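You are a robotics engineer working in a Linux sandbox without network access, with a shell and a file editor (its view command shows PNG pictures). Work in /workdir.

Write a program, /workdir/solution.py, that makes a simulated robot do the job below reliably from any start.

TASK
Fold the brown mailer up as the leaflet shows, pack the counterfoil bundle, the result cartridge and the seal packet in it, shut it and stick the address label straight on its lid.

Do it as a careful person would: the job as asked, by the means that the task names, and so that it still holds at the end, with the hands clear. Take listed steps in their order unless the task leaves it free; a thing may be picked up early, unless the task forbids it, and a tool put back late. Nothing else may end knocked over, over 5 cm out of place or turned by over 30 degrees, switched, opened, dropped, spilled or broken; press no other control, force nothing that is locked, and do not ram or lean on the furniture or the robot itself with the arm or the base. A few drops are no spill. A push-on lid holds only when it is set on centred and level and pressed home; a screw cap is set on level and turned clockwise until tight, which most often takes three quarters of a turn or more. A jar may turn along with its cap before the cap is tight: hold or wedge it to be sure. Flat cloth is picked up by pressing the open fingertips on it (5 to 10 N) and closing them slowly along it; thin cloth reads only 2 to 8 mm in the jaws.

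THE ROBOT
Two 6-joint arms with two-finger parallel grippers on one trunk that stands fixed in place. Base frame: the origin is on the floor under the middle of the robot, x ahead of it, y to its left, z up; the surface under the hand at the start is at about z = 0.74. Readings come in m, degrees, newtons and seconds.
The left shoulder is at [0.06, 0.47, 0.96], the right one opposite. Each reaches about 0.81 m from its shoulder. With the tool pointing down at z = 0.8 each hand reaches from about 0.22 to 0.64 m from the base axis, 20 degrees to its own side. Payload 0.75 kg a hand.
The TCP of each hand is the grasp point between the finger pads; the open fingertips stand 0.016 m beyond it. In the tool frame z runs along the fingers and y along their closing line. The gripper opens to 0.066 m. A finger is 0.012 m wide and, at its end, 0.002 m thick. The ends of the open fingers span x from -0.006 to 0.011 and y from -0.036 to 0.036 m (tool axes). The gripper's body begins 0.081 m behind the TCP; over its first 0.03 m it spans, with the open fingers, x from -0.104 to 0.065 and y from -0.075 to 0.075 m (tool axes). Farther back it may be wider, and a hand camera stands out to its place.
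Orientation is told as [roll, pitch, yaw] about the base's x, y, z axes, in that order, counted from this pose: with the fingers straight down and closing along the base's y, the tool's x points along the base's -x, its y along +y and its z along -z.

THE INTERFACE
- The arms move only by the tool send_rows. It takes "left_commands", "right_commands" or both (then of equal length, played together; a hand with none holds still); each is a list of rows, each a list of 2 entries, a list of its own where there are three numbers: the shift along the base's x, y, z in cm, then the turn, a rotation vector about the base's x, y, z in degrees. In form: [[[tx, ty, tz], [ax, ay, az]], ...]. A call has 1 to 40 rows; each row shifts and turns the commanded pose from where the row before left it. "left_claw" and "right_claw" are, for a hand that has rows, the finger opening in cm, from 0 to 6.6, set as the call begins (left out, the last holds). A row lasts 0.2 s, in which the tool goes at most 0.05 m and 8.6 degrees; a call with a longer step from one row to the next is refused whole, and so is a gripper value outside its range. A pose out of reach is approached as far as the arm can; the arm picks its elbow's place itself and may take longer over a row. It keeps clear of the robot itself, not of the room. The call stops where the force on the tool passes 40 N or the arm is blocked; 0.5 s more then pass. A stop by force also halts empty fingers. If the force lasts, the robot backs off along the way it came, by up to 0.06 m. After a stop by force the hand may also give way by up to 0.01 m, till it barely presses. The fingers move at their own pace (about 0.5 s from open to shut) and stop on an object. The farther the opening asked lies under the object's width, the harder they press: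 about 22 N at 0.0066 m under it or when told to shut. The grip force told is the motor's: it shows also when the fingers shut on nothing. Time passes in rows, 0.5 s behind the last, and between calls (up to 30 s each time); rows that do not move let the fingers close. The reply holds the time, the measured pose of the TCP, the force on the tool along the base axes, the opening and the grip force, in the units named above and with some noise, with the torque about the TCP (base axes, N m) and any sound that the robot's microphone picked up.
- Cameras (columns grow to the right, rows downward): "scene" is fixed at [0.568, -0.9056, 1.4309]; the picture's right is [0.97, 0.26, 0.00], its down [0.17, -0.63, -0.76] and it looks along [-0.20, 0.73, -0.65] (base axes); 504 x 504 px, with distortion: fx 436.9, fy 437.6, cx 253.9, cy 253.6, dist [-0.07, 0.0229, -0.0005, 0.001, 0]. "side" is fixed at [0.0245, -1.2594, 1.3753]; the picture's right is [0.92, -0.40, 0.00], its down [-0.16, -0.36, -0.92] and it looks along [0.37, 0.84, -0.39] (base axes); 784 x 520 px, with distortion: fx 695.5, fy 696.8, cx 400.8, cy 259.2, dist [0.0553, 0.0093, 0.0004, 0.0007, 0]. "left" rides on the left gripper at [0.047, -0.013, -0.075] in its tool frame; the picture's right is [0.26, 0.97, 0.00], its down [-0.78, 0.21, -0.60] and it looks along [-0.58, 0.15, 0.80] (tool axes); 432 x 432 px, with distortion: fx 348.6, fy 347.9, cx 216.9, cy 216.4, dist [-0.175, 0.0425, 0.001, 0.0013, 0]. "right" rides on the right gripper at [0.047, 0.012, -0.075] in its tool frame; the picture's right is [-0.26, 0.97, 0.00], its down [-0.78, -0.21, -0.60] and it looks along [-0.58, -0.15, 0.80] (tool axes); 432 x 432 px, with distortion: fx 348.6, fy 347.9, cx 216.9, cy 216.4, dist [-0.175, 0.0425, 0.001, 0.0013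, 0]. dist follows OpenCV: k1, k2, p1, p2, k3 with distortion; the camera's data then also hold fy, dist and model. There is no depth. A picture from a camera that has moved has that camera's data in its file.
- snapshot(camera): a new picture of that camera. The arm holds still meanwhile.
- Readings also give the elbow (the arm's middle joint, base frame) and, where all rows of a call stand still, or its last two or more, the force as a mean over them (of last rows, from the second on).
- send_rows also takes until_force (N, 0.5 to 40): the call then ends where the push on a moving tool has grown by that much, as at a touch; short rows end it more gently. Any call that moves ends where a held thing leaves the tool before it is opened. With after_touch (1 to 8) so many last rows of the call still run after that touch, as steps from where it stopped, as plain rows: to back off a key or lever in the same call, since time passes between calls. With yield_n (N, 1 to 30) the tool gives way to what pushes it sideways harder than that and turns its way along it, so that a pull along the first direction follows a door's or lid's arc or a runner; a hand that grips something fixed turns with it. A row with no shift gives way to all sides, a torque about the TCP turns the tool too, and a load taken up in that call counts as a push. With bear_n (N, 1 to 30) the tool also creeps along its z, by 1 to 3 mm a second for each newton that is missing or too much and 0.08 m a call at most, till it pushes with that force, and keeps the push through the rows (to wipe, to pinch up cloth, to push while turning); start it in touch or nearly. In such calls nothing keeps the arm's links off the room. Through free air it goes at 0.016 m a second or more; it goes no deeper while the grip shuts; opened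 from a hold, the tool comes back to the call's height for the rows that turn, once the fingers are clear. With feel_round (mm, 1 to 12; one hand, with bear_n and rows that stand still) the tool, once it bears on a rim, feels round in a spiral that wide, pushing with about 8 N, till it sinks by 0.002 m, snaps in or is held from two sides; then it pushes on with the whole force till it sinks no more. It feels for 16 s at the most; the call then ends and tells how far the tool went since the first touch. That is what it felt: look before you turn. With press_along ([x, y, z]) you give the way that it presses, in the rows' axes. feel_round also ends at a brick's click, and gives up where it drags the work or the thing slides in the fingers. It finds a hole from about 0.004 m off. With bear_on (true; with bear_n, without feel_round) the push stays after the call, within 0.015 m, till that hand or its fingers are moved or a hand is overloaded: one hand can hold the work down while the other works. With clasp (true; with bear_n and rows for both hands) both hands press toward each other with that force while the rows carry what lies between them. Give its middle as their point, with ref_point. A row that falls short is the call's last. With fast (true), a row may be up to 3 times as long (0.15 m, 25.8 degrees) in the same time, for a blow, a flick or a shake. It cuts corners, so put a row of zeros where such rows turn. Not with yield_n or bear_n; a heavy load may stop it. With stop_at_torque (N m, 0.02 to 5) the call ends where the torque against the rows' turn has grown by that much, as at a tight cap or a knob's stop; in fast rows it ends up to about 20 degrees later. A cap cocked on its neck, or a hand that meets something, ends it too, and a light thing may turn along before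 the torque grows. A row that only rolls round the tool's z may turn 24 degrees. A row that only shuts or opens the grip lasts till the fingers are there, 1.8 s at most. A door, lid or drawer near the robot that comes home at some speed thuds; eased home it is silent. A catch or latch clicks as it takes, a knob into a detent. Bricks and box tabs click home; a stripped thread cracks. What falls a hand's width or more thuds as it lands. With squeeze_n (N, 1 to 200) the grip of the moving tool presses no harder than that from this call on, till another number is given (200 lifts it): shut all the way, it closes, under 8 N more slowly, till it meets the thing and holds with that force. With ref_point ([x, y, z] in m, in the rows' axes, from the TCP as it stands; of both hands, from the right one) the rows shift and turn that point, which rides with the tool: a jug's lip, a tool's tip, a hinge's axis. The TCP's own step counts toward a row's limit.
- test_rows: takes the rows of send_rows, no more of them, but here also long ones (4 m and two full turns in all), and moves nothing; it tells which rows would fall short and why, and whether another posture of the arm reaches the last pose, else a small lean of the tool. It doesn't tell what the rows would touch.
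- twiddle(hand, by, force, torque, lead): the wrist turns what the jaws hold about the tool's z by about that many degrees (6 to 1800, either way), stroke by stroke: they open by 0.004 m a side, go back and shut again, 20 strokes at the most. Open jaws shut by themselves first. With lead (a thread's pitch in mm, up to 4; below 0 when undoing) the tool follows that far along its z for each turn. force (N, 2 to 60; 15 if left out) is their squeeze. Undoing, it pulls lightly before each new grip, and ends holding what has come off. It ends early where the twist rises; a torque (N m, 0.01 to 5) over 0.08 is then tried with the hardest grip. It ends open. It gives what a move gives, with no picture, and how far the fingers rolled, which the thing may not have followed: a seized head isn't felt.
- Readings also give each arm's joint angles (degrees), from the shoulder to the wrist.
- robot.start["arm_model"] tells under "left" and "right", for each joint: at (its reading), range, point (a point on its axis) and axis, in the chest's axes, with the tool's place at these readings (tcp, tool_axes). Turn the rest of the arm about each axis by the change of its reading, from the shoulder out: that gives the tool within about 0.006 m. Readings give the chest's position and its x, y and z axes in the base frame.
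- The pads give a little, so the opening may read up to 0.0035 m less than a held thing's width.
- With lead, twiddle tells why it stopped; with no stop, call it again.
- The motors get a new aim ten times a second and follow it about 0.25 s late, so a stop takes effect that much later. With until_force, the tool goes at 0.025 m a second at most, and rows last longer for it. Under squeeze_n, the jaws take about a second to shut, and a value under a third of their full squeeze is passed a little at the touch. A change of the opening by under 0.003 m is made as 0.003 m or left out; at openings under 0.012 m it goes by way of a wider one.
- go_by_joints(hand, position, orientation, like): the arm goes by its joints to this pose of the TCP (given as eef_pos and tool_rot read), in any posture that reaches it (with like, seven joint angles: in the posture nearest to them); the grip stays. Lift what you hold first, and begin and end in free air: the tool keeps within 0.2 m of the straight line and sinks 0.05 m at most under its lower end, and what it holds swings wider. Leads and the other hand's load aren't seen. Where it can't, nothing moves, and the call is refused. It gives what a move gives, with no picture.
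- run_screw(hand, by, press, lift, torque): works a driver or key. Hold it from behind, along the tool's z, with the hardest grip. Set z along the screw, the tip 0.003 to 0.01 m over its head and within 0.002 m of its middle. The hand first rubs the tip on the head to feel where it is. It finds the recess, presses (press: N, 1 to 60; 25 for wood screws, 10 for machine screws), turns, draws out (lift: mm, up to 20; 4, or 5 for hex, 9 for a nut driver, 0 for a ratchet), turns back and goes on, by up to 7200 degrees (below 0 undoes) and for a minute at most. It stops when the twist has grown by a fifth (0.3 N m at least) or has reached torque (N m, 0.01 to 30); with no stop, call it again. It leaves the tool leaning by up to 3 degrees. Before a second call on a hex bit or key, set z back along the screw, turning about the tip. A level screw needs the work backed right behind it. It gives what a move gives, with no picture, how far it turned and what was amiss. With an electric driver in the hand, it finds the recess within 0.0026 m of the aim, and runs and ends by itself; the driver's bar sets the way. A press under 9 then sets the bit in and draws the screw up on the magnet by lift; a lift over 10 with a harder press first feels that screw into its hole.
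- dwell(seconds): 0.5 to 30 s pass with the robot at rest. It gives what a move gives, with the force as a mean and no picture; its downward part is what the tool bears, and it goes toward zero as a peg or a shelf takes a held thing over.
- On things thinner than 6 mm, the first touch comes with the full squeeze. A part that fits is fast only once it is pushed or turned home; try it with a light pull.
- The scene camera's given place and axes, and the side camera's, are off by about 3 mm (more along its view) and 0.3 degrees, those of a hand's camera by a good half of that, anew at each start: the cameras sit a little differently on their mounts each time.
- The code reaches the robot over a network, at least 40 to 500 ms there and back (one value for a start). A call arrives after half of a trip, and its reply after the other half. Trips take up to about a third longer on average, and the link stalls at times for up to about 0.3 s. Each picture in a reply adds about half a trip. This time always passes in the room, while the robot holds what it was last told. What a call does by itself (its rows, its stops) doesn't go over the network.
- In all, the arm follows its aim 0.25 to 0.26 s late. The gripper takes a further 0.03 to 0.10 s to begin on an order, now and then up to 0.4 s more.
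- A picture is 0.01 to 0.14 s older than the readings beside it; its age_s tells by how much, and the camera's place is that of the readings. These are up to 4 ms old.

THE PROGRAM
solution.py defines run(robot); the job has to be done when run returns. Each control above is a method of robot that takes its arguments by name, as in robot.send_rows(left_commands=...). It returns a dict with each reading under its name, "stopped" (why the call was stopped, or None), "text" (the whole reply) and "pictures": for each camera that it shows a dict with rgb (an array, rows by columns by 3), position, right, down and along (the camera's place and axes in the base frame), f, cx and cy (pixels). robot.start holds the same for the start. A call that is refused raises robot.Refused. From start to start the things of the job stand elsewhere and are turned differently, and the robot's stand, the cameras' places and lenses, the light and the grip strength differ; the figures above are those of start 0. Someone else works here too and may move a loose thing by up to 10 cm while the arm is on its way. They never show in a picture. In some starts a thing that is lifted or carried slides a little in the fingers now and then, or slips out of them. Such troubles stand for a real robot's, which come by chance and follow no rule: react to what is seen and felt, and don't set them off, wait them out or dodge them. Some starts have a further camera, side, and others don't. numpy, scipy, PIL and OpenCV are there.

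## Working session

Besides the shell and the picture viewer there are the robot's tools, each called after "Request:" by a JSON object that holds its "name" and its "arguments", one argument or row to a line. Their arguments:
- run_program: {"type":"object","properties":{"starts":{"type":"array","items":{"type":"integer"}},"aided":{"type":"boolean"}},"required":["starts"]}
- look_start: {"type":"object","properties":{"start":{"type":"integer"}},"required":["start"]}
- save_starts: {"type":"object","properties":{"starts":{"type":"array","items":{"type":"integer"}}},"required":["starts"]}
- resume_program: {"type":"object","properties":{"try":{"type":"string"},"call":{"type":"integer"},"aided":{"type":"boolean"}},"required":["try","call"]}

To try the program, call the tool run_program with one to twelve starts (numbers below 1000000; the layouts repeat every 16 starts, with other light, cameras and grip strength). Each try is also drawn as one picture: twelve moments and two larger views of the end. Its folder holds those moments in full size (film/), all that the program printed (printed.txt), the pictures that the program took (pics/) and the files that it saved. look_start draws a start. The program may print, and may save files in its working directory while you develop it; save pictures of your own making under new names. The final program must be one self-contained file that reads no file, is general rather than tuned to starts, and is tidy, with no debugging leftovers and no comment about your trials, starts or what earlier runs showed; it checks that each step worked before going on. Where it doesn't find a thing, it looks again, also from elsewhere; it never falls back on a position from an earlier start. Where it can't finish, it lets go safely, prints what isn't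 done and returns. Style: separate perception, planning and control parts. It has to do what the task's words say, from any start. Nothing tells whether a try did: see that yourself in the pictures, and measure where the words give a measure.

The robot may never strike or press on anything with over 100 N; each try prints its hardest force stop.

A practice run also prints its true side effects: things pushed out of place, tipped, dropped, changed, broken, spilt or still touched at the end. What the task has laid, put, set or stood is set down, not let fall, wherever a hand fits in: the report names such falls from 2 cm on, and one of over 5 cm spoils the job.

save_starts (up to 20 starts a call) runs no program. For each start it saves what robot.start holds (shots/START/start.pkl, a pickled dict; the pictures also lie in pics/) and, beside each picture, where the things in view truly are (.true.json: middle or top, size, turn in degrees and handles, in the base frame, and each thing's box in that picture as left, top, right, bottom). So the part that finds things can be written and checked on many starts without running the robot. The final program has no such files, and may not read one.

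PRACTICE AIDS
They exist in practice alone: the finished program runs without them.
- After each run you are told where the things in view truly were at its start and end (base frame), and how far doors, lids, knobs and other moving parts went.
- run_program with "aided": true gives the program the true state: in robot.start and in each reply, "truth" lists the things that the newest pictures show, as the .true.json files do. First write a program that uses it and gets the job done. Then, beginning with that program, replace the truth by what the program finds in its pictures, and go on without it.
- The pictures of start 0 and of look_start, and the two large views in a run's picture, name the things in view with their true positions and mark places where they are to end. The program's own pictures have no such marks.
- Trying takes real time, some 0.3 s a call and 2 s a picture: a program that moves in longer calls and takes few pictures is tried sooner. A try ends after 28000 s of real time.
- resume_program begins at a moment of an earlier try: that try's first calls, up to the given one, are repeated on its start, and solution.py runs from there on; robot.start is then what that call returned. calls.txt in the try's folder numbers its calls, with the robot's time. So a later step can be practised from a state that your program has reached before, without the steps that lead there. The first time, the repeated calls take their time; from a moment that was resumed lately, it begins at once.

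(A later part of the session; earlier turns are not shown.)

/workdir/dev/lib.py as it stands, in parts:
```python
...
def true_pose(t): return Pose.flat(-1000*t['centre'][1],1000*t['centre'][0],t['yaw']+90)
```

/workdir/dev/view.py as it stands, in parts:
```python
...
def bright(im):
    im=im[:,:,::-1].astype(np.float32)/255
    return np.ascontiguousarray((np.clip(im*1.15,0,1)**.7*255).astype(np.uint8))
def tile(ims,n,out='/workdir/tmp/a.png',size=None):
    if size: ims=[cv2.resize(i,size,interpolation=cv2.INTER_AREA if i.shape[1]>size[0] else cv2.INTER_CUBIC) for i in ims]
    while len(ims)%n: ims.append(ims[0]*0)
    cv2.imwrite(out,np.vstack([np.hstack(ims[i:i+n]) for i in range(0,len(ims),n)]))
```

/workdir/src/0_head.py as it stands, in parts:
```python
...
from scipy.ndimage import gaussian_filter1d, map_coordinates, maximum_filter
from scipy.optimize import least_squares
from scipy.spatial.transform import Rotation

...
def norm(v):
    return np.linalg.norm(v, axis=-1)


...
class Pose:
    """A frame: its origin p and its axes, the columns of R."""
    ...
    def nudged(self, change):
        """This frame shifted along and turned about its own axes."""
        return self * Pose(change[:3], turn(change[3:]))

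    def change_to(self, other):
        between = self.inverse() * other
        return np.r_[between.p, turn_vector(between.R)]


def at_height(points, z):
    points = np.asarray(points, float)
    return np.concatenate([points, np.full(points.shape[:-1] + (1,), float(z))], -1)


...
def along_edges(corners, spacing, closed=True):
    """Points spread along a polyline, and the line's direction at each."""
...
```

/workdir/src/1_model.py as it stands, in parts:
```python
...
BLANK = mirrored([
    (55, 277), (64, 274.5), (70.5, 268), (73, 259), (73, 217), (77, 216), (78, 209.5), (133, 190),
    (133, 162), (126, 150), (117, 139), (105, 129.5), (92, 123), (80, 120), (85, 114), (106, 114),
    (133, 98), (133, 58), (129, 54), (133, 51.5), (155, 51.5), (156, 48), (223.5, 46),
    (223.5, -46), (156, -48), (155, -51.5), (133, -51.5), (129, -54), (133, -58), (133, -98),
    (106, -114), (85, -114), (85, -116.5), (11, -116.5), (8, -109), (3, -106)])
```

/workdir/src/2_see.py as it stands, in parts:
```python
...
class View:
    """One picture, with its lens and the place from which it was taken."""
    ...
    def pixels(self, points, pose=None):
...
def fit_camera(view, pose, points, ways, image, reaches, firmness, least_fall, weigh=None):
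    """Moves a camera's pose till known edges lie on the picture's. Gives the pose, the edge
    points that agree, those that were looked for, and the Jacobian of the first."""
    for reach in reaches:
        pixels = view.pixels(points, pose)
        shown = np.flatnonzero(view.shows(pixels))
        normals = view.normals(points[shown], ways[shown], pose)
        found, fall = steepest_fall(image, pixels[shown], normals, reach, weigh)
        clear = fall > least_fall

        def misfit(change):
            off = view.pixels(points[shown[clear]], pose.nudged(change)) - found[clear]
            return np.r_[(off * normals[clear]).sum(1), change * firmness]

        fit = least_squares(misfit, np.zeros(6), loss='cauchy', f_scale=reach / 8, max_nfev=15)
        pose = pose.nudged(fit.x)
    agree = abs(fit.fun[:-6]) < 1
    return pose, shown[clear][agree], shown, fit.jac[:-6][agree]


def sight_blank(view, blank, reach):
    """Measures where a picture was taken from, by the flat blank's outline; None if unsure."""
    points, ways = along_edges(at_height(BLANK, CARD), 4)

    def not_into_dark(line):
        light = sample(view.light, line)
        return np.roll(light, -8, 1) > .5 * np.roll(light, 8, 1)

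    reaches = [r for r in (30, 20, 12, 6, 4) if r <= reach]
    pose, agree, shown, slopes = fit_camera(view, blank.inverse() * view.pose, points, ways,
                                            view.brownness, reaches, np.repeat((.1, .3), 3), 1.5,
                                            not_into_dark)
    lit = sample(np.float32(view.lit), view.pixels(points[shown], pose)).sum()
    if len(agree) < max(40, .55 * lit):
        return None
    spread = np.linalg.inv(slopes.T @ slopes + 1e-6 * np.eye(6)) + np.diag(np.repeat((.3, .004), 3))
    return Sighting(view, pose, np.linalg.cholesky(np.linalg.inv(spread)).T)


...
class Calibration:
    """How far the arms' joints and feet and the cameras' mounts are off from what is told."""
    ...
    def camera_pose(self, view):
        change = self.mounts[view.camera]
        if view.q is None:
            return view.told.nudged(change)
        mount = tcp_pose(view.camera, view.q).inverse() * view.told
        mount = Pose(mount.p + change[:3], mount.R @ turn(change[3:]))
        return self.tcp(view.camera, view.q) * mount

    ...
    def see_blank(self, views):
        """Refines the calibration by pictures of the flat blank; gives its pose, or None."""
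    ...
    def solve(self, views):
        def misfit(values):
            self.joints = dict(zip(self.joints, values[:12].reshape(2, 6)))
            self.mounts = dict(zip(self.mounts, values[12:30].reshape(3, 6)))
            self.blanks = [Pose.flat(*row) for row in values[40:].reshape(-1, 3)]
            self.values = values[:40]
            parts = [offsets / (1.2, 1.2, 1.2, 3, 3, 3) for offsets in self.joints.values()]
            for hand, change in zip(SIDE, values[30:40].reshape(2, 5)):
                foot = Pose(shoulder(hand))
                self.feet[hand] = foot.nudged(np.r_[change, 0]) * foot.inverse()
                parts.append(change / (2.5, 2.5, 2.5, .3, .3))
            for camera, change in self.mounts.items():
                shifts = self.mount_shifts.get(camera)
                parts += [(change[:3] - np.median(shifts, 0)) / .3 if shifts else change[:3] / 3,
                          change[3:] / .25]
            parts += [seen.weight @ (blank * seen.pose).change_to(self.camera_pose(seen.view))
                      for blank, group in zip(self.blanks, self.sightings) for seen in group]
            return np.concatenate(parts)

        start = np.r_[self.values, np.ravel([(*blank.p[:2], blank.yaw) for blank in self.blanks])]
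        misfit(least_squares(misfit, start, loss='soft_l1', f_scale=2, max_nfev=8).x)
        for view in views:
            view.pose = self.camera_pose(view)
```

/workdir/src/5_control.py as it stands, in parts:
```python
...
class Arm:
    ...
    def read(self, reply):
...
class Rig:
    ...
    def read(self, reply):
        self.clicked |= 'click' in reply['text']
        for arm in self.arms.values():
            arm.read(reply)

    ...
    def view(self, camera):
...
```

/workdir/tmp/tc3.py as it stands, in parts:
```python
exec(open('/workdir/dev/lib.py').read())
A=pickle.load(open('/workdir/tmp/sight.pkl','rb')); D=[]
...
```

```bash
cd /workdir && cat dev/e18.py dev/box.py dev/coll.py dev/mock.py dev/lib.py dev/view.py
```

```text
def twisted(s,h,make,R):
    for w in range(0,50,2):
        pose=make(R@rz(SX[h]*w))
        try:
            if -167<s.g.arm[h].solve(pose)[5]<100: return pose
        except Unreachable: pass
def roll(s,h,y0=-5,r=0,cam=-1):
    sx=SX[h]; g=s.g
    B=lambda p,t,w,f=0*Z:twisted(s,h,lambda R:s.at((sx*p[0],y0,p[1]),R,-sx*X,w,f),along_x(h,t,r,cam))
    def poke(a): k=max(15,.3*a); return B(side_chain(a,k)-13*dirv(max(84,a+k))+(2.5,0),30,16)
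    s.go(h,[B((235,130),30,16),B((235,50),30,16),poke(20)],claw=16); s.go(h,[poke(a) for a in (30,40,50,60,70,80,88)],step=.012); s.st('poked')
    for k,b,t,m in ((55,50,30,4),(70,50,30,3),(90,48,30,2),(105,46,26,1),(120,44,21,0),(135,42,16,0),(147,40,11,0),(158,40,7,0)):
        p=side_chain(90,k,b); w=min(66,(89.5+m-p[0])/cs(t)[0])
        s.go(h,B(p,t,w),claw=w,step=.006); s.st('knee %d'%k)
        assert g.truth[h+' outer wall']['now']<115
    R=along_x(h,0,r,cam)
    s.go(h,s.at((sx*76,y0,22),R),claw=29,step=.005); s.st('low')
    s.go(h,s.at((sx*73,y0,9),R),claw=35,step=.005); s.st('low')
    s.go(h,s.at((sx*78,y0,9),R),claw=0,hold=3); s.st('shut')
    s.go(h,s.at((sx*84.5,y0,11),R),hold=3); s.st('shut')
    for f in (8,16,24,32):
        s.go(h,s.by(h,0*Z,-f*Z),hold=2); s.st('down %d'%f)
    s.claw(h,11); s.st('eased')
    s.go(h,s.by(h,0*Z))
    g.snap('scene'); g.snap(h)
    s.claw(h,20); s.st('open'); s.claw(h,50); s.st('open'); s.up(h)
def stroke(s,sy,a0,a1,r0,r1,v=10):
    g=s.g
    def P(h,a,f=0,up=0,u=40):
        c,n=cs(a); return s.at((85*SX[h],sy*(51.5+v*c-u*n),1.5+v*n+u*c+up),along_x(h,0,np.interp(a,(a0,a1 if sy<0 else 35),(r0,r1)),sy),f=-f*Z)
    both=lambda f,**k:g.go(**{h:f(h) for h in SIDE},**k)
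    s.sync(); both(lambda h:[P(h,a0,0,70),P(h,a0)],claws={h:.03 for h in SIDE}); g.go(claws={h:0 for h in SIDE}); s.st('pinched')
    for a in np.linspace(a0,a1,4 if sy<0 else 6)[1:]:
        both(lambda h:[P(h,b,2+b/(11 if sy<0 else 8)) for b in (a-8,a)],step=.003,turn=3); s.st(round(a))
    return P,both
@guard
def run(robot):
    g=begin3(Tape(robot,40,128)); s=Work(g); st=g.state; flat_stage(s)
    g.go(**{h:s.at((170*SX[h],0,140),along_x(h,0)) for h in SIDE})
    for sy,a0,a1,r0,r1 in ((-1,0,55,-30,25),(-1,25,85,-35,25)):
        P,both=stroke(s,sy,a0,a1,r0,r1); a=.55*(a1-10); both(lambda h:[P(h,b) for b in np.linspace(a1,a,4)]); g.go(claws={h:.03 for h in SIDE}); both(lambda h:P(h,a,0,70)); st('rest')
    g.go(**{h:[s.at((130*SX[h],0,140),along_x(h,0,0,c)) for c in (-1,1)] for h in SIDE},turn=8)
    P,both=stroke(s,1,0,90,10,-22,13); s.go('left',P('left',90,16)); s.go('right',P('right',88)); s.claw('right',30); s.up('right'); st('one hand'); g.snap('scene'); s.sync()
    s.go('left',s.by('left',5*Z,-16*Z)); st('eased')
    roll(s,'right',-15,-3,1); st('end'); g.snap('scene')
    s.sync(); h='right'; R=along_x(h,0,-3,1)
    s.go(h,[s.at((83.5,-17,110),R),s.at((83.5,-17,76),R)],claw=0); st('over')
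    for f in (3,8):
        s.go(h,s.at((83.5,-17,68),R,f=-f*Z),step=.003,hold=2); st('top %d'%f)
    s.up(h,(0,-30,40)); st('off'); g.snap('scene')
    s.go('left',s.by('left',0*Z)); s.claw('left',16); st('open'); s.up('left',(0,-30,110)); st('free'); g.snap('scene')
    s.sync(); h='left'
    def P(a,f=0,up=0,u=40,v=12):
        c,n=cs(a); return s.at((-85,-(51.5+v*c-u*n),1.5+v*n+u*c+up),along_x(h,0,np.interp(a,(44,90),(-28,-8)),1),f=-f*Z)
    s.go(h,[P(44,0,60),P(44)],claw=24); s.claw(h,0); st('pinched')
    for a,f in ((48,8),(52,14),(58,18),(66,18),(76,18),(88,14)):
        s.go(h,P(a,f),step=.003,turn=3); st(a)
    g.snap('scene'); s.go(h,P(88)); s.claw(h,16); st('open'); s.up('left',(0,-30,110)); st('free'); g.snap('scene')
def mirrored(half): return half + [(-x, y) for x, y in half[::-1]]
CARD = {
    'base': (None, (0, 0), (0, 1), mirrored([(88, 51.5), (88, -51.5)])),
    'front': ('base', (0, -51.5), (0, -1), mirrored([(85, -51.5), (85, -116.5), (11, -116.5), (8, -109), (3, -106)])),
    'back': ('base', (0, 51.5), (0, 1), mirrored([(85, 116.5), (85, 51.5)])),
    'lid': ('back', (0, 116.5), (0, 1), mirrored([(77, 216.3), (77, 116.5)])),
    'tuck': ('lid', (0, 216.3), (0, 1), mirrored([(55, 277), (64, 274.5), (70.5, 268), (73, 259), (73, 216.3)])),
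}
for k, sx in (('R', 1), ('L', -1)):
    for name, parent, x, outline in (
            ('fear', 'front', 85, [(85, -54), (129, -54), (133, -58), (133, -98), (106, -114), (85, -114)]),
            ('bear', 'back', 85, [(85, 114), (106, 114), (133, 98), (133, 58), (129, 54), (85, 54)]),
            ('wing', 'lid', 77, [(77, 209.8), (133, 190), (133, 162), (126, 150), (117, 139), (105, 129.5), (92, 123), (77, 119.5)]),
            ('outer', 'base', 88, [(88, 51.5), (153, 51.5), (153, -51.5), (88, -51.5)]),
            ('top', 'outer' + k, 153, [(153, 48), (160, 48), (160, -48), (153, -48)]),
            ('inner', 'top' + k, 160, [(160, 48), (223.5, 46), (223.5, -46), (160, -48)])):
        CARD[name + k] = (parent, (sx * x, 0), (sx, 0), [(sx * a, b) for a, b in outline[::sx]])
def panel_frames(angles):
    out = {}
    for name, (parent, at, way, _) in CARD.items():
        R, t = out[parent] if parent else (np.eye(3), vec(0, 0, 1.5))
        H = rot((way[1], -way[0], 0), angles.get(name, 0)); at = vec(*at, 0)
        out[name] = R @ H, t + R @ (at - H @ at)
    return out
exec(open('/workdir/dev/kin.py').read()); exec(open('/workdir/dev/box.py').read())
def cs(a): return np.cos(np.radians(a)),np.sin(np.radians(a))
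def frustum(z0,x0,y0,z1,x1,y1,ds=3):
    P=[]
    for t in np.linspace(0,1,int(abs(z1-z0)/ds)+2):
        x=np.array(x0)*(1-t)+np.array(x1)*t; y=np.array(y0)*(1-t)+np.array(y1)*t
        X,Y=np.meshgrid(np.linspace(*x,int(abs(x[1]-x[0])/ds)+2),np.linspace(*y,int(abs(y[1]-y[0])/ds)+2)); m=np.ones(X.shape,bool)
        if 0<t<1: m[1:-1,1:-1]=0
        P.append(np.c_[X[m],Y[m],X[m]*0+z0+(z1-z0)*t])
    return np.vstack(P)
def block(x,y,z): return frustum(z[0],x,y,z[1],x,y,4)
FING=np.vstack([frustum(16,(-1,9),(0,2.5),-42,(-26,28),(0,26)),block((-26,28),(0,26),(-42,-62))])
BODY={'rail':block((-15,20),(-75,75),(-62,-95)),'plate':block((-30,35),(-50,50),(-81,-95)),'cam':block((42,67),(-25,25),(-63,-87)),'dummy':block((-110,-72),(-23,23),(-92,-138)),'motor':block((-72,25),(-25,25),(-95,-135)),'wrist':block((-35,35),(-35,35),(-135,-230))}
def parts(w):
    d=dict(BODY); d['f+']=FING+[0,w/2,0]; d['f-']=FING*[1,-1,1]-[0,w/2,0]; return d
def polydist(Q,poly):
    poly=np.array(poly,float); a=poly; b=np.roll(poly,-1,0); e=b-a; d=Q[:,None,:2]-a
    t=np.clip((d*e).sum(2)/(e*e).sum(1),0,1); dist=np.linalg.norm(d-t[...,None]*e,axis=2).min(1)
    with np.errstate(all='ignore'): ins=(((a[:,1]>Q[:,1:2])!=(b[:,1]>Q[:,1:2]))&(Q[:,:1]<a[:,0]+e[:,0]*(Q[:,1:2]-a[:,1])/e[:,1])).sum(1)%2==1
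    return np.hypot(np.where(ins,0,dist),Q[:,2])-1.5
def cloud(p,R,w,skip=0): return {k:(v[v[:,2]<=16-skip]-[4,0,16])@R.T+p for k,v in parts(w).items()}
def clear(p,R,w,ang,skip=12,lim=8):
    """p: tip centre (mm, mailer frame). returns near misses"""
    Fr=panel_frames(ang); out=[]
    for k,P in cloud(p,R,w,skip).items():
        if P[:,2].min()<lim: out.append((P[:,2].min(),k,'table'))
        for n,(A,t) in Fr.items():
            Q=(P-t)@A; Q=Q[abs(Q[:,2])<lim+1.5]
            if len(Q):
                d=polydist(Q,CARD[n][3]).min()
                if d<lim: out.append((d,k,n))
    return sorted(out)
def show(c): return ' '.join('%s/%s:%.0f'%(k,n,d) for d,k,n in c)
MM=rz(-90); OO=vec(.39,0,.74)
def joints(h,p,R):
    R=MM@R; q=ik(h,OO+MM@p/1000-R@vec(.004,0,.016),R)
    return None if q is None else q.round()
from scipy.spatial import cKDTree
def apart(a,b): return cKDTree(np.vstack(list(cloud(*a).values()))).query(np.vstack(list(cloud(*b).values()))[::3],distance_upper_bound=30)[0].min()
import sys,os,pickle,json,glob,runpy,copy
exec(open('/workdir/dev/coll.py').read())
os.makedirs('/workdir/tmp/mock',exist_ok=True); os.chdir('/workdir/tmp/mock'); os.system('rm -f *')
DQ={'left':vec(0.19,-0.84,0.7,0.63,-1.2,1.48),'right':vec(1.16,0.68,-0.63,-3.88,0.93,-0.57)}
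class Robot:
    class Refused(Exception): pass
    def __init__(s,n=3):
        s.start=pickle.load(open('/workdir/shots/%d/start.pkl'%n,'rb')); s.T=[t for f in glob.glob('/workdir/shots/%d/pics/*.true.json'%n) for t in json.load(open(f))['things']]
        for t in s.T:
            if t['name']=='brown mailer': t['centre'][0]=.385
        s.start['truth']=s.T; s.t=0; s.n=0
        s.p={h:np.array(s.start[h+'_eef_pos']) for h in SIDE}; s.R={h:rpy(s.start[h+'_tool_rot']) for h in SIDE}; s.w={h:.066 for h in SIDE}
    def reply(s):
        r={k:v for k,v in s.start.items() if k!='pictures'}; s.t+=.8; s.n+=1; r.update(text='',stopped=None,time=s.t); r['text']='time'
        for h in SIDE: r.update({h+'_eef_pos':s.p[h],h+'_tool_rot':Rot.from_matrix(s.R[h]@R0).as_euler('xyz',degrees=True),h+'_grip_width':s.w[h]})
        return r
    def send_rows(s,**k):
        for h in SIDE: s.w[h]=k.get(h+'_claw',s.w[h]*100)/100
        d=99
        for i in range(max(len(k.get(h+'_commands',[])) for h in SIDE)):
            for h in SIDE:
                if h+'_commands' not in k: continue
                a,b=k[h+'_commands'][i]
                assert np.linalg.norm(a)<=5 and np.linalg.norm(b)<=8.6,(a,b)
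                q0=ik(h,s.p[h],s.R[h]); s.p[h]=s.p[h]+np.array(a)/100; s.R[h]=from_rv(b)@s.R[h]; q=ik(h,s.p[h],s.R[h])
                if abs(q-q0).max()>22: print('fast joint',s.n,h,q0.round(),q.round())
            if i%2==0 and np.linalg.norm(s.p['left']-s.p['right'])<.25:
                T={h:fk(h,ik(h,s.p[h],s.R[h])+DQ[h]) for h in SIDE}; d=min(d,apart(*[((p+R@vec(.004,0,.016))*1000,R,s.w[h]*1000) for h,(p,R) in T.items()]))
        for h in SIDE:
            if h+'_commands' in k:
                P=np.vstack(list(cloud((s.p[h]+s.R[h]@vec(.004,0,.016))*1000,s.R[h],s.w[h]*1000).values())); c=np.hypot(np.maximum(P[:,0]-172,0),np.maximum(P[:,2]-815,0)).min()
                if c<30: print('near platform',s.n,h,round(c))
        if d<8: print('hands near',s.n,round(d))
        s.t+=.2*max(len(k.get(h+'_commands',[])) for h in SIDE)
        return s.reply()
    def go_by_joints(s,hand,position,orientation,**k): s.p[hand]=np.array(position); s.R[hand]=rpy(orientation); return s.reply()
    def dwell(s,seconds): s.t+=seconds; return s.reply()
    def snapshot(s,camera): s.n+=1; return {'pictures':{camera:s.start['pictures'][camera]},'truth':s.T}
r=Robot(int((sys.argv+[3])[1])); G={}; exec(open('/workdir/solution.py').read(),G); G['JOINT_STIFFNESS'][:]=1e12; G['sag_and_friction']=lambda q:(0*q,0*q)
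def see(s,v): s.joints=DQ; s.sightings=[[]]; return G['true_pose']([t for t in r.T if t['name']=='brown mailer'][0])
G['Calibration'].see_blank=see; G['run'](r); print('mock ok',r.n,'calls',round(r.t),'s'); os.system('tail -3 log.txt')
import glob,pickle,sys,json,time
exec(''.join(open(f).read() for f in sorted(glob.glob('/workdir/src/*.py'))))
exec(open('/workdir/dev/view.py').read())
np.set_printoptions(precision=2,suppress=True,linewidth=200)
def q_of(r,h): return joint_angles(h,ROBOT*Pose(1000*np.array(r[h+'_eef_pos']),Rotation.from_euler('xyz',r[h+'_tool_rot'],degrees=True).as_matrix()@np.diag([-1.,1,-1])))
def old_views(d):
    S=[pickle.load(open(f,'rb')) for f in sorted(glob.glob(d+'/shot*.pkl'))]; V=[]
    for s in S:
        v=View(s['cam'],s,q_of(s['r'],s['cam']) if s['cam'] in SIDE else None); v.tag=s['tag']; v.truth=s['truth']; v.raw=s['rgb']; v.r=s['r']; V.append(v)
    return V
def true_pose(t): return Pose.flat(-1000*t['centre'][1],1000*t['centre'][0],t['yaw']+90)
import sys,glob,pickle,cv2,numpy as np
def shots(run):
    d=glob.glob('/workdir/runs/%03d_*'%int(run))[0]
    return [pickle.load(open(f,'rb')) for f in sorted(glob.glob(d+'/shot*.pkl'))]
def bright(im):
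    im=im[:,:,::-1].astype(np.float32)/255
    return np.ascontiguousarray((np.clip(im*1.15,0,1)**.7*255).astype(np.uint8))
def tile(ims,n,out='/workdir/tmp/a.png',size=None):
    if size: ims=[cv2.resize(i,size,interpolation=cv2.INTER_AREA if i.shape[1]>size[0] else cv2.INTER_CUBIC) for i in ims]
    while len(ims)%n: ims.append(ims[0]*0)
    cv2.imwrite(out,np.vstack([np.hstack(ims[i:i+n]) for i in range(0,len(ims),n)]))
```

```bash
cd /workdir && ./lg | tail -64
```

```text
3 look_roun |L -285,-56,264 e-1,-1,0 F3,5,1 w66 |R 280,-64,263 e0,1,0 F-3,4,2 w66 | box=1,337,1
6 look_roun |L -74,-58,263 e0,-1,0 F-5,-3,-2 w66 |R 70,-59,262 e-1,-1,-1 F4,-4,-3 w66 | 
9 look_roun |L -84,6,124 e-1,0,-1 F-1,-1,2 w66 |R 82,2,124 e2,-1,-2 F0,0,1 w66 | 
12 look_roun |L -145,-40,136 e0,1,-1 F3,4,-2 w66 |R 141,-45,136 e1,1,-1 F-3,4,-2 w66 | 
15 look_roun |L -115,22,146 e-1,0,-1 F-5,-6,0 w66 |R 116,18,145 e3,0,-2 F4,-4,0 w66 | 
18 look_roun |L -173,15,126 e-1,0,1 F6,5,-1 w66 |R 171,10,125 e0,1,0 F-6,4,-2 w66 | 
21 look_roun |L -166,195,133 e-1,-1,-2 F-4,-6,1 w66 |R 171,191,133 e2,1,-2 F2,-6,0 w66 | 
shift [-16.7   7.1   0. ] 15
25 flat |L -151,-1,130 e-1,-1,0 F5,5,-2 w66 |R 150,-2,130 e0,-1,0 F-4,5,-2 w66 | box=-16,344,1
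26 drag |L -101,0,49 e-1,0,-1 F0,-1,2 w12 |R 101,-3,49 e1,-2,-1 F2,-2,2 w12 | 
27 drag |L -101,1,13 e-1,0,-1 F0,2,2 w12 |R 100,-2,13 e0,-1,-1 F0,1,2 w12 | 
28 drag |L -101,1,9 e0,0,4 F-10,-5,23 w13 |R 101,-4,1 e2,-4,-4 F2,-2,8 w12 | box=-15,344,1
29 drag |L -101,1,9 e8,-11,4 F-5,-11,18 w12 |R 95,4,1 e3,-4,-4 F5,-7,8 w12 | box=-8,385,2
30 drag |L -109,11,91 e-2,1,1 F0,1,-4 w12 |R 95,11,90 e2,1,0 F0,1,-4 w12 | box=-9,385,1
31 flat |L -151,1,131 e-1,1,1 F2,4,-3 w66 | 
32 hold_base |R 41,-2,11 e1,-2,-1 F-2,1,2 w50 | 
33 hold_base |R 44,-5,0 e4,-5,-5 F3,-3,17 w50 | 
35 lift_edge |L -110,72,21 e-1,-2,0 F1,1,2 w66 | 
36 lift_edge |L -109,73,13 e-3,-1,6 F-16,-16,25 w66 | 
37 lift_edge |L -100,75,14 e-1,1,0 F-14,-7,6 w66 | 
38 lift_edge |L -77,60,38 e15,-13,-1 F0,1,-4 w66 | lbe=7 box=-9,386,1
39 lift_edge |L -111,75,49 e0,2,1 F5,7,-4 w66 | 
40 lift_edge |L -110,74,21 e-1,1,0 F1,1,2 w66 | 
41 lift_edge |L -110,73,13 e-4,0,6 F-13,-12,20 w66 | 
42 lift_edge |L -98,74,14 e2,1,0 F-14,-7,4 w66 | box=-8,386,1
43 lift_edge |L -80,61,39 e12,-8,-1 F-2,1,-4 w66 | lbe=51 box=-8,388,0
44 lift_edge |L -113,70,48 e0,1,0 F6,6,-4 w66 | lbe=23
45 lift_edge |L -113,67,22 e-1,-2,1 F2,1,2 w66 | 
46 lift_edge |L -112,68,13 e-3,-1,6 F-13,-14,21 w66 | 
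47 lift_edge |L -86,61,17 e15,-8,4 F-6,-4,2 w66 | lbe=30
48 lift_edge |L -64,57,40 e14,-12,-4 F1,1,-5 w66 | lbe=69
49 lift_edge |L -113,69,50 e1,0,-1 F5,7,-2 w66 | lbe=34
50 bend_ear |L -66,72,50 e-4,2,-1 F-6,-6,1 w66 | lbe=73
51 bend_ear |L -26,75,25 e-5,5,6 F-10,-7,10 w66 | lbe=172
52 bend_ear |L -76,70,50 e-1,0,1 F5,6,-4 w66 | lbe=89
53 bend_ear |L -86,70,98 e-1,0,-1 F5,7,-3 w66 | 
55 lift_edge |L -110,-77,21 e0,-3,0 F-1,0,2 w66 | 
56 lift_edge |L -109,-75,13 e-2,-1,6 F-16,-12,26 w66 | 
57 lift_edge |L -86,-74,22 e14,0,9 F-1,0,-2 w66 | 
58 lift_edge |L -69,-78,50 e9,-4,2 F1,1,-4 w66 | 
59 lift_edge |L -111,-74,56 e0,0,0 F5,4,-3 w66 | 
60 lift_edge |L -112,-76,18 e-3,-2,-3 F-2,-1,2 w66 | 
61 lift_edge |L -110,-74,13 e-3,0,6 F-15,-8,25 w66 | 
62 lift_edge |L -84,-75,22 e15,-1,9 F-2,-2,-1 w66 | 
63 lift_edge |L -66,-79,50 e10,-5,1 F-1,0,-4 w66 | 
64 lift_edge |L -111,-74,57 e1,0,0 F4,4,-3 w66 | 
65 lift_edge |L -111,-75,21 e-2,-1,0 F0,-1,2 w66 | 
66 lift_edge |L -109,-73,13 e-3,1,6 F-15,-8,28 w66 | 
67 lift_edge |L -98,-72,19 e7,0,6 F-11,-4,-1 w66 | lfe=4 box=-5,390,2
68 lift_edge |L -85,-78,46 e11,-6,0 F0,0,-3 w66 | fw=1 lfe=0 box=-1,391,3
69 lift_edge |L -121,-71,53 e1,0,0 F5,3,-4 w66 | 
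70 bend_ear |L -118,-71,18 e-47,3,-34 F5,2,1 w65 | 
   !! ['stopped in row 11 (left hand): the force on the tool passed its limit at 40 N (the readings are from after the']
^^^^^^^^^^^^^^^^^^^^^^^^^^^^^^^^^^^^^^^^^^^^^^^^^
  File "solution.py", line 644, in move
    raise Stopped(reply['stopped'] or 'a move fell short')
<run_path>.Stopped: stopped in row 11 (left hand): the force on the tool passed its limit at 40 N (the readings are from after the stop); the commanded pose is now the measured one
```

View /workdir/runs/044_start3/film.png

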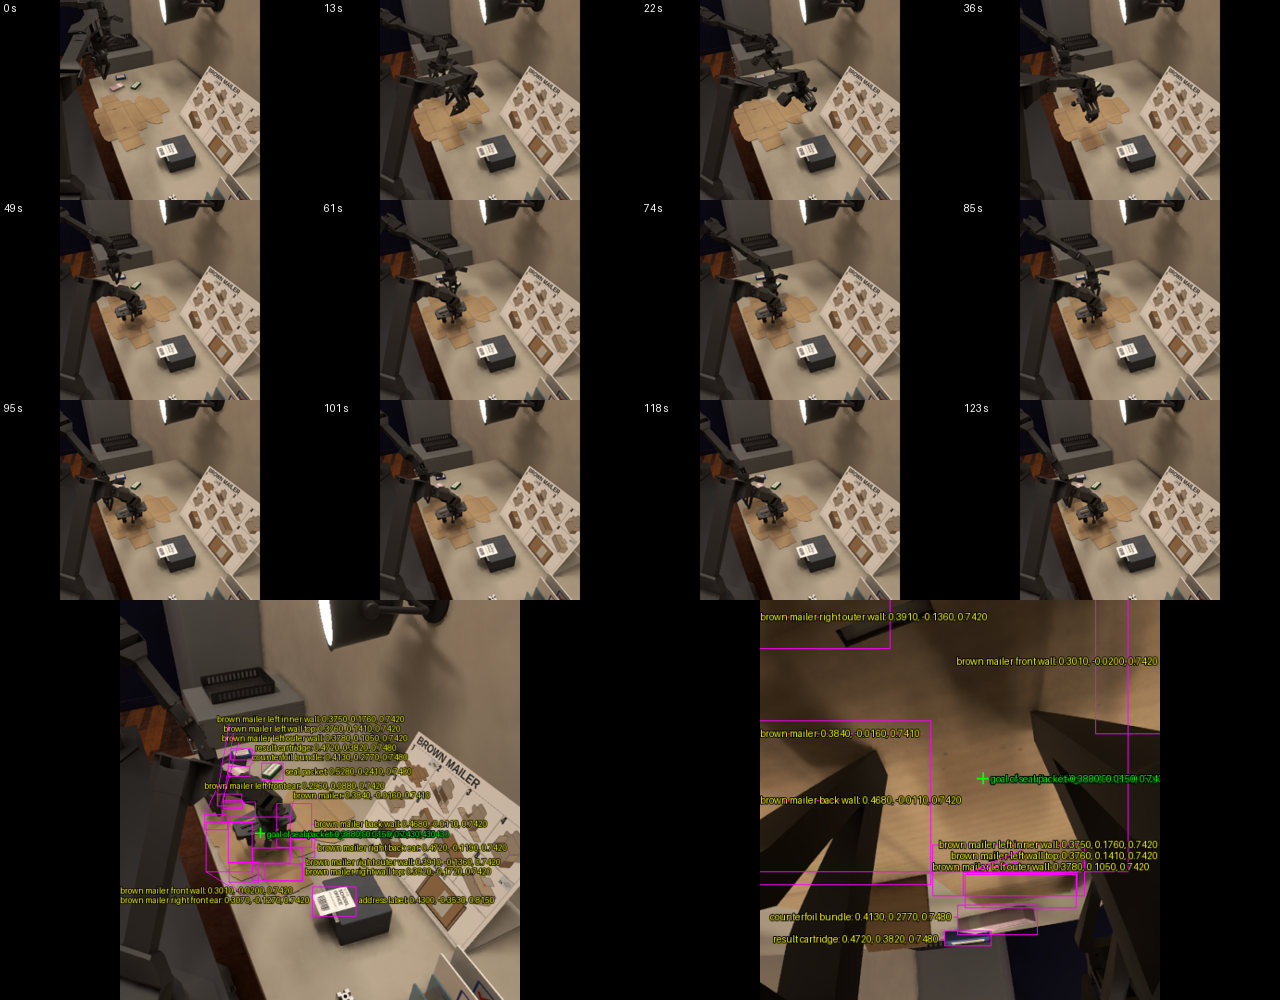

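```bash
cd /workdir && cat >> dev/lib.py <<'EOF'
def run_dir(run): return glob.glob('/workdir/runs/%s*'%run)[0]
def tape_of(run):
    f=open(run_dir(run)+'/tape.pkl','rb'); T=[]
    while True:
        try: T.append(pickle.load(f))
        except EOFError: return T
def views_of(run,only=None):
    T=tape_of(run); V=[]
    for f in sorted(glob.glob(run_dir(run)+'/view*.pkl')):
        d=pickle.load(open(f,'rb'))
        if only and d['n'] not in only: continue
        p=T[d['n']]['pictures'][d['camera']]; v=View(d['camera'],p,d['q']); v.raw=np.asarray(p['rgb']); v.d=d; v.n=d['n']; v.pose=Pose(*d['pose']); v.bench_warmth=d['warmth']; V.append(v)
    return V
EOF
cat > tmp/c1.py <<'EOF'
exec(open('/workdir/dev/lib.py').read())
V=views_of('044_start3')[:15]
C=Calibration(); b=C.see_blank(V); print(b.p,b.yaw, true_pose(V[-1].d['truth']['brown mailer']).p)
print(C.joints,C.mounts,C.values[30:]); print({h:np.array(m) for h,m in C.mount_shifts.items()})
ims=[]
for s in C.sightings[0]:
    ch=(b*s.pose).change_to(C.camera_pose(s.view)); print(s.view.n,s.view.camera,ch,norm(s.weight@ch).round(1))
    im=bright(s.view.raw); P,_=along_edges(at_height(BLANK,3),6)
    for p in s.view.pixels(P,s.pose): cv2.circle(im,tuple(np.int32(p.round())),1,(0,255,0),-1)
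    ims.append(im)
tile(ims,5,size=(300,300))
EOF
python3 tmp/c1.py
```

```text
[-15.73 344.12   0.  ] 0.8828135293698384 [  1. 337.   0.]
{'left': array([-1.74, -1.34,  1.39,  0.25, -0.98, -0.41]), 'right': array([ 1.72,  2.41, -4.05, -3.09,  1.6 ,  0.21])} {'left': array([-0.51, -0.36,  0.4 ,  0.13,  0.14,  0.09]), 'right': array([-0.06,  1.72, -0.37, -0.11, -0.06, -0.25]), 'scene': array([ 0.01, -0.25,  0.2 ,  0.79,  0.18, -0.16])} [-1.7  -0.76 -0.66 -0.31 -0.25 -2.22  1.47  0.24  0.15 -0.95]
{'left': array([[-0.58, -0.84,  0.3 ],
       [-0.52, -1.51,  0.06],
       [-0.44, -1.22,  0.33],
       [-0.63, -1.03, -0.44],
       [-0.6 , -1.08,  1.38]]), 'right': array([[ 0.39,  1.74, -0.68],
       [ 0.28,  1.69, -0.19],
       [ 0.34,  2.02, -0.64],
       [ 0.35,  2.  , -0.65],
       [ 0.36,  1.9 , -0.84],
       [ 0.37,  1.66, -0.11],
       [ 0.1 ,  1.95, -0.77]])}
4 left [-7.75 -2.23 -4.89  0.46  1.02  0.95] 10.6
5 right [ 5.78 10.43 -8.28  0.08 -1.17 -1.13] 7.5
7 left [-8.03  0.75  0.37 -0.15  0.79  0.12] 5.6
8 right [ 3.61 -6.06 -4.69 -0.16 -0.52 -0.25] 9.2
10 left [-4.11  5.27 -1.43  0.5   0.62  0.22] 6.4
11 right [-1.11 -4.51 -0.74  0.21  0.03  0.48] 10.0
13 left [-1.16 -3.46 -1.85 -0.36  0.51 -0.07] 6.2
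14 right [-0.68  4.09 -2.84  0.07  0.33 -0.05] 8.9
16 left [-4.35  2.07 -2.24  0.49  0.36 -0.44] 5.9
17 right [-3.42 -1.44  3.43 -0.37 -0.33 -0.1 ] 8.9
19 left [ 1.47  3.47 -2.04  0.58 -0.13  0.03] 5.0
20 right [ 3.59 -2.07  1.63 -0.51 -0.66  0.03] 6.2
22 left [ 2.44 -4.22  0.2  -0.79 -0.48 -0.17] 6.4
23 right [ 4.72 -5.63  3.34 -0.57 -0.69 -0.53] 8.4
24 scene [  0.81  13.82 -17.75   0.83  -0.01   0.11] 11.7
```

View /workdir/tmp/a.png

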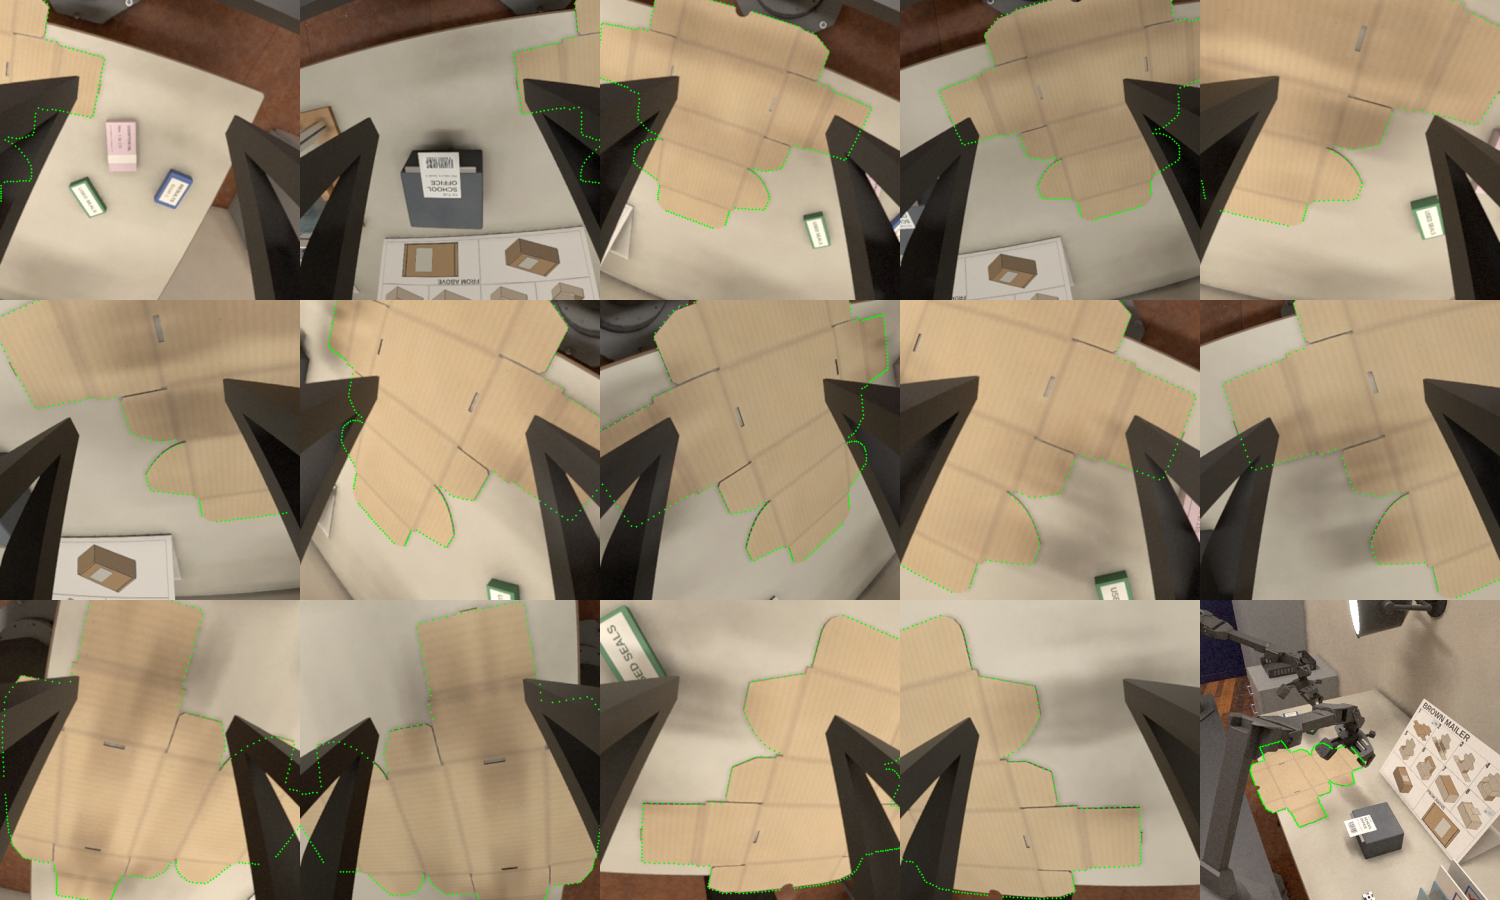

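```bash
cd /workdir && python3 - <<'EOF'
import re
s=open('src/2_see.py').read()
s=s.replace("misfit(least_squares(misfit, start, loss='soft_l1', f_scale=2, max_nfev=8).x)","misfit(robust_fit(misfit, start, 2)[0])")
open('src/2_see.py','w').write(s)
s=open('src/0_head.py').read()
s+='''def robust_fit(misfit, start, tolerance, rounds=2):
    """Gauss-Newton steps in which misfits beyond a tolerance count less. Gives the best values,
    their misfits and the Jacobian."""
    values = np.array(start, float)
    for _ in range(rounds):
        off = misfit(values)
        slopes = np.array([misfit(values + d) - off for d in 1e-3 * np.eye(len(values))]).T / 1e-3
        step = np.zeros(len(values))
        for power in (.5, .5, .5, .5, .5, .5, .75, .75, 1, 1, 1, 1):
            weighted = slopes.T / (1 + ((off + slopes @ step) / tolerance)**2)**power
            step = -np.linalg.solve(weighted @ slopes + 1e-9 * np.eye(len(values)), weighted @ off)
        values = values + step
    return values, misfit(values), slopes


'''
open('src/0_head.py','w').write(s)
EOF
time python3 tmp/c1.py | grep -v '^       '; ls runs | tail -5
```

```text
[  4.48 338.04   0.  ] 0.41287779231885924 [  1. 337.   0.]
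{'left': array([ 0.1 , -0.36, -0.6 ,  0.6 , -0.44,  0.79]), 'right': array([ 0.72,  0.24, -0.31, -3.39,  1.33, -0.55])} {'left': array([-0.7 , -1.01,  0.39, -0.13, -0.06, -0.07]), 'right': array([ 0.31,  1.86, -0.5 , -0.22,  0.04,  0.04]), 'scene': array([-0.14, -0.25,  0.45, -0.04,  0.37,  0.08])} [ 0.96 -1.33 -3.79 -0.11  0.12 -0.57  1.23 -2.8   0.43 -0.33]
{'left': array([[-0.58, -0.84,  0.3 ],
4 left [-5.62  0.64 -4.81 -0.27  0.78  0.95] 2.3
5 right [ 6.27  6.09 -3.92  0.54 -0.95 -1.18] 1.9
7 left [-3.55 -2.88 -0.43 -0.32  0.44  0.23] 2.6
8 right [ 6.32 -1.91 -2.31 -0.27 -0.81 -0.36] 3.2
10 left [-1.35  1.04 -0.86  0.11  0.18 -0.07] 1.6
11 right [ 1.6   1.22 -0.3   0.18 -0.22  0.07] 1.6
13 left [-0.16  0.68 -1.68  0.08  0.03 -0.12] 2.7
14 right [-0.31  0.37 -2.    0.03  0.02  0.03] 3.2
16 left [-1.54  1.58 -0.15  0.18  0.29 -0.11] 2.3
17 right [ 1.74  0.27 -0.09 -0.11 -0.4   0.05] 2.1
19 left [-0.1   0.12 -0.81  0.02  0.08  0.04] 1.4
20 right [ 0.01  0.5  -0.05  0.01 -0.04  0.07] 1.1
22 left [ 1.04 -5.14  1.24 -0.98 -0.24  0.  ] 6.7
23 right [-0.06 -6.27  1.97 -1.2   0.04 -0.22] 7.2
24 scene [ 3.32  0.11  0.31  0.   -0.19  0.06] 0.9
042_start9
043_start10
043_start15
043_start19
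044_start3
real	0m8.114s
user	0m8.001s
sys	0m0.313s
```

```bash
cd /workdir && python3 - <<'EOF'
s=open('src/2_see.py').read()
s=s.replace("""        fit = least_squares(misfit, np.zeros(6), loss='cauchy', f_scale=reach / 8, max_nfev=15)
        pose = pose.nudged(fit.x)
    agree = abs(fit.fun[:-6]) < 1
    return pose, shown[clear][agree], shown, fit.jac[:-6][agree]""","""        change, off, slopes = robust_fit(misfit, np.zeros(6), reach / 8)
        pose = pose.nudged(change)
    agree = abs(off[:-6]) < 1
    return pose, shown[clear][agree], shown, slopes[:-6][agree]""")
s=s.replace("np.linalg.inv(slopes.T @ slopes + 1e-6 * np.eye(6))","np.linalg.inv(slopes.T @ slopes / 2 + 1e-6 * np.eye(6))")
open('src/2_see.py','w').write(s)
s=open('src/0_head.py').read().replace("from scipy.optimize import least_squares\n","")
open('src/0_head.py','w').write(s)
EOF
cat > tmp/c2.py <<'EOF'
exec(open('/workdir/dev/lib.py').read())
for r in ('044_start3','043_start10','043_start15','043_start19'):
    V=views_of(r)[:15]; t=time.time()
    C=Calibration(); b=C.see_blank(V); T=true_pose(V[-1].d['truth']['brown mailer']); print(r,b.p-T.p,round(b.yaw-T.yaw,1),round(time.time()-t,1),C.values[30:])
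    print('   ',C.values[:12],np.array([norm(s.weight@(b*s.pose).change_to(C.camera_pose(s.view))) for s in C.sightings[0]]).round(1))
EOF
python3 tmp/c2.py; ./build x2 x3
```

```text
044_start3 [3.3 1.  0. ] -0.6 6.6 [ 0.82 -1.34 -3.78 -0.08  0.13 -0.54  1.26 -2.41  0.45 -0.33]
    [ 0.1  -0.37 -0.57  0.62 -0.45  0.79  0.76  0.27 -0.31 -3.39  1.32 -0.52] [2.3 2.  2.6 3.3 1.5 1.5 2.5 3.1 2.3 1.9 1.2 1.1 6.8 7.3 0.9]
043_start10 [3.1  2.35 0.  ] 0.2 6.4 [ 2.32  0.66 -1.65  0.19 -0.15 -2.38 -2.1   2.52  0.53 -0.55]
    [ 0.14  0.37 -0.5  -0.5   0.32 -0.32  1.93  0.55 -0.28 -6.06 -0.64 -1.32] [1.6 1.3 2.2 1.7 1.5 2.6 1.8 1.9 1.4 2.7 1.2 1.8 2.6 4.  2.5]
043_start15 [0.58 5.57 0.  ] -0.1 6.4 [ 1.3  -1.23 -3.78  0.13  0.15 -3.77  0.56 -1.05  0.12 -0.1 ]
    [ 1.94  0.28 -0.67 -4.82 -1.84  6.84  0.43 -0.14  0.13 -3.   -0.03 -0.18] [2.3 0.7 2.4 1.2 1.8 1.7 2.8 2.2 1.2 2.3 1.3 6.6 4.7 3.3]
043_start19 [2.98 0.97 0.  ] -0.6 6.5 [-0.01 -0.97 -4.57 -0.12 -0.07 -1.14  1.   -0.81  0.34 -0.57]
    [ 0.17 -0.28 -0.6   0.6  -0.48  0.49  0.7  -0.12 -0.12 -3.3   1.25 -0.45] [2.5 2.3 2.4 2.9 2.5 1.7 2.3 2.6 2.6 1.7 1.6 1.  6.5 6.6 2. ]
```

Request:
{"name": "run_program", "arguments": {
  "starts": [3],
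  "aided": true
}}

```text
start 3: the program ran to its end; ended at 287 s after 163 calls; force stops 0; side effects: returns box left back ear is still touched; returns box left inner is still touched; picture: runs/045_start3/film.png
truly, at the start (base frame, m): brown mailer middle [0.337, -0.001, 0.741], turned -89.0 degrees; counterfoil bundle middle [0.413, 0.277, 0.748], turned 15.0 degrees; brown mailer inside top [0.341, -0.001, 0.743], turned -89.0 degrees; result cartridge middle [0.472, 0.382, 0.748], turned -10.0 degrees; seal packet middle [0.528, 0.241, 0.748], turned 38.0 degrees; address label middle [0.43, -0.353, 0.815], turned -99.0 degrees; brown mailer left inner wall middle [0.334, 0.191, 0.741], turned to -0.0 degrees (shut 90.0, open 0.0); brown mailer right front ear middle [0.255, -0.11, 0.741], turned to -0.0 degrees (shut 90.0, open 0.0); brown mailer front wall middle [0.253, -0.002, 0.741], turned to -0.0 degrees (shut 90.0, open 0.0); brown mailer right outer wall middle [0.338, -0.122, 0.741], turned to -0.0 degrees (shut 90.0, open 0.0); brown mailer left wall top middle [0.335, 0.156, 0.741], turned to -0.0 degrees (shut 90.0, open 0.0); brown mailer right wall top middle [0.338, -0.158, 0.741], turned to -0.0 degrees (shut 90.0, open 0.0); brown mailer right inner wall middle [0.339, -0.193, 0.741], turned to -0.0 degrees (shut 90.0, open 0.0); brown mailer right back ear middle [0.42, -0.108, 0.741], turned to 0.0 degrees (shut 90.0, open 0.0); brown mailer left outer wall middle [0.335, 0.12, 0.741], turned to -0.0 degrees (shut 90.0, open 0.0); brown mailer left back ear middle [0.418, 0.107, 0.741], turned to 0.0 degrees (shut 90.0, open 0.0)
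truly, at the end (base frame, m): brown mailer middle [0.355, -0.007, 0.744], turned -76.0 degrees; counterfoil bundle middle [0.413, 0.277, 0.748], turned 15.0 degrees; brown mailer inside top [0.359, -0.006, 0.746], turned -76.0 degrees; result cartridge middle [0.472, 0.382, 0.748], turned -10.0 degrees; seal packet middle [0.528, 0.241, 0.748], turned 38.0 degrees; address label middle [0.43, -0.353, 0.815], turned -99.0 degrees; brown mailer left back ear middle [0.403, 0.079, 0.774], turned to 126.4 degrees (shut 90.0, open 0.0); brown mailer left outer wall middle [0.326, 0.11, 0.749], turned to 7.5 degrees (shut 90.0, open 0.0); brown mailer left wall top middle [0.318, 0.145, 0.754], turned to 6.3 degrees (shut 90.0, open 0.0); brown mailer left front ear middle [0.284, 0.067, 0.786], turned to 80.2 degrees (shut 90.0, open 0.0); brown mailer right front ear middle [0.326, -0.105, 0.786], turned to 80.1 degrees (shut 90.0, open 0.0); brown mailer left inner wall middle [0.31, 0.178, 0.762], turned to 0.5 degrees (shut 90.0, open 0.0); brown mailer back wall middle [0.431, 0.012, 0.759], turned to 36.6 degrees (shut 90.0, open 0.0); brown mailer left lid wing middle [0.473, 0.126, 0.805], turned to -0.3 degrees (shut 90.0, open 0.0); brown mailer right outer wall middle [0.384, -0.123, 0.753], turned to 15.7 degrees (shut 90.0, open 0.0); brown mailer right back ear middle [0.438, -0.074, 0.778], turned to 88.4 degrees (shut 90.0, open 0.0)
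truly, parts that move: brown mailer left inner wall turns from 90 (shut) to 0 (open) degrees: -0 at the start, -0.1 to 15.2 on the way, 0.5 at the end; brown mailer right front ear turns from 90 (shut) to 0 (open) degrees: -0 at the start, -0 to 172 on the way, 80.1 at the end; brown mailer front wall turns from 90 (shut) to 0 (open) degrees: -0 at the start, -0 to 91.7 on the way, 51.9 at the end; brown mailer right outer wall turns from 90 (shut) to 0 (open) degrees: -0 at the start, -0 to 58.9 on the way, 15.7 at the end; brown mailer left wall top turns from 90 (shut) to 0 (open) degrees: -0 at the start, -0 to 26.4 on the way, 6.3 at the end; brown mailer right wall top turns from 90 (shut) to 0 (open) degrees: -0 at the start, -0 to 27.5 on the way, 9.7 at the end; brown mailer right inner wall turns from 90 (shut) to 0 (open) degrees: -0 at the start, -0 to 17 on the way, 4 at the end; brown mailer right back ear turns from 90 (shut) to 0 (open) degrees: 0 at the start, 0 to 172 on the way, 88.4 at the end
```

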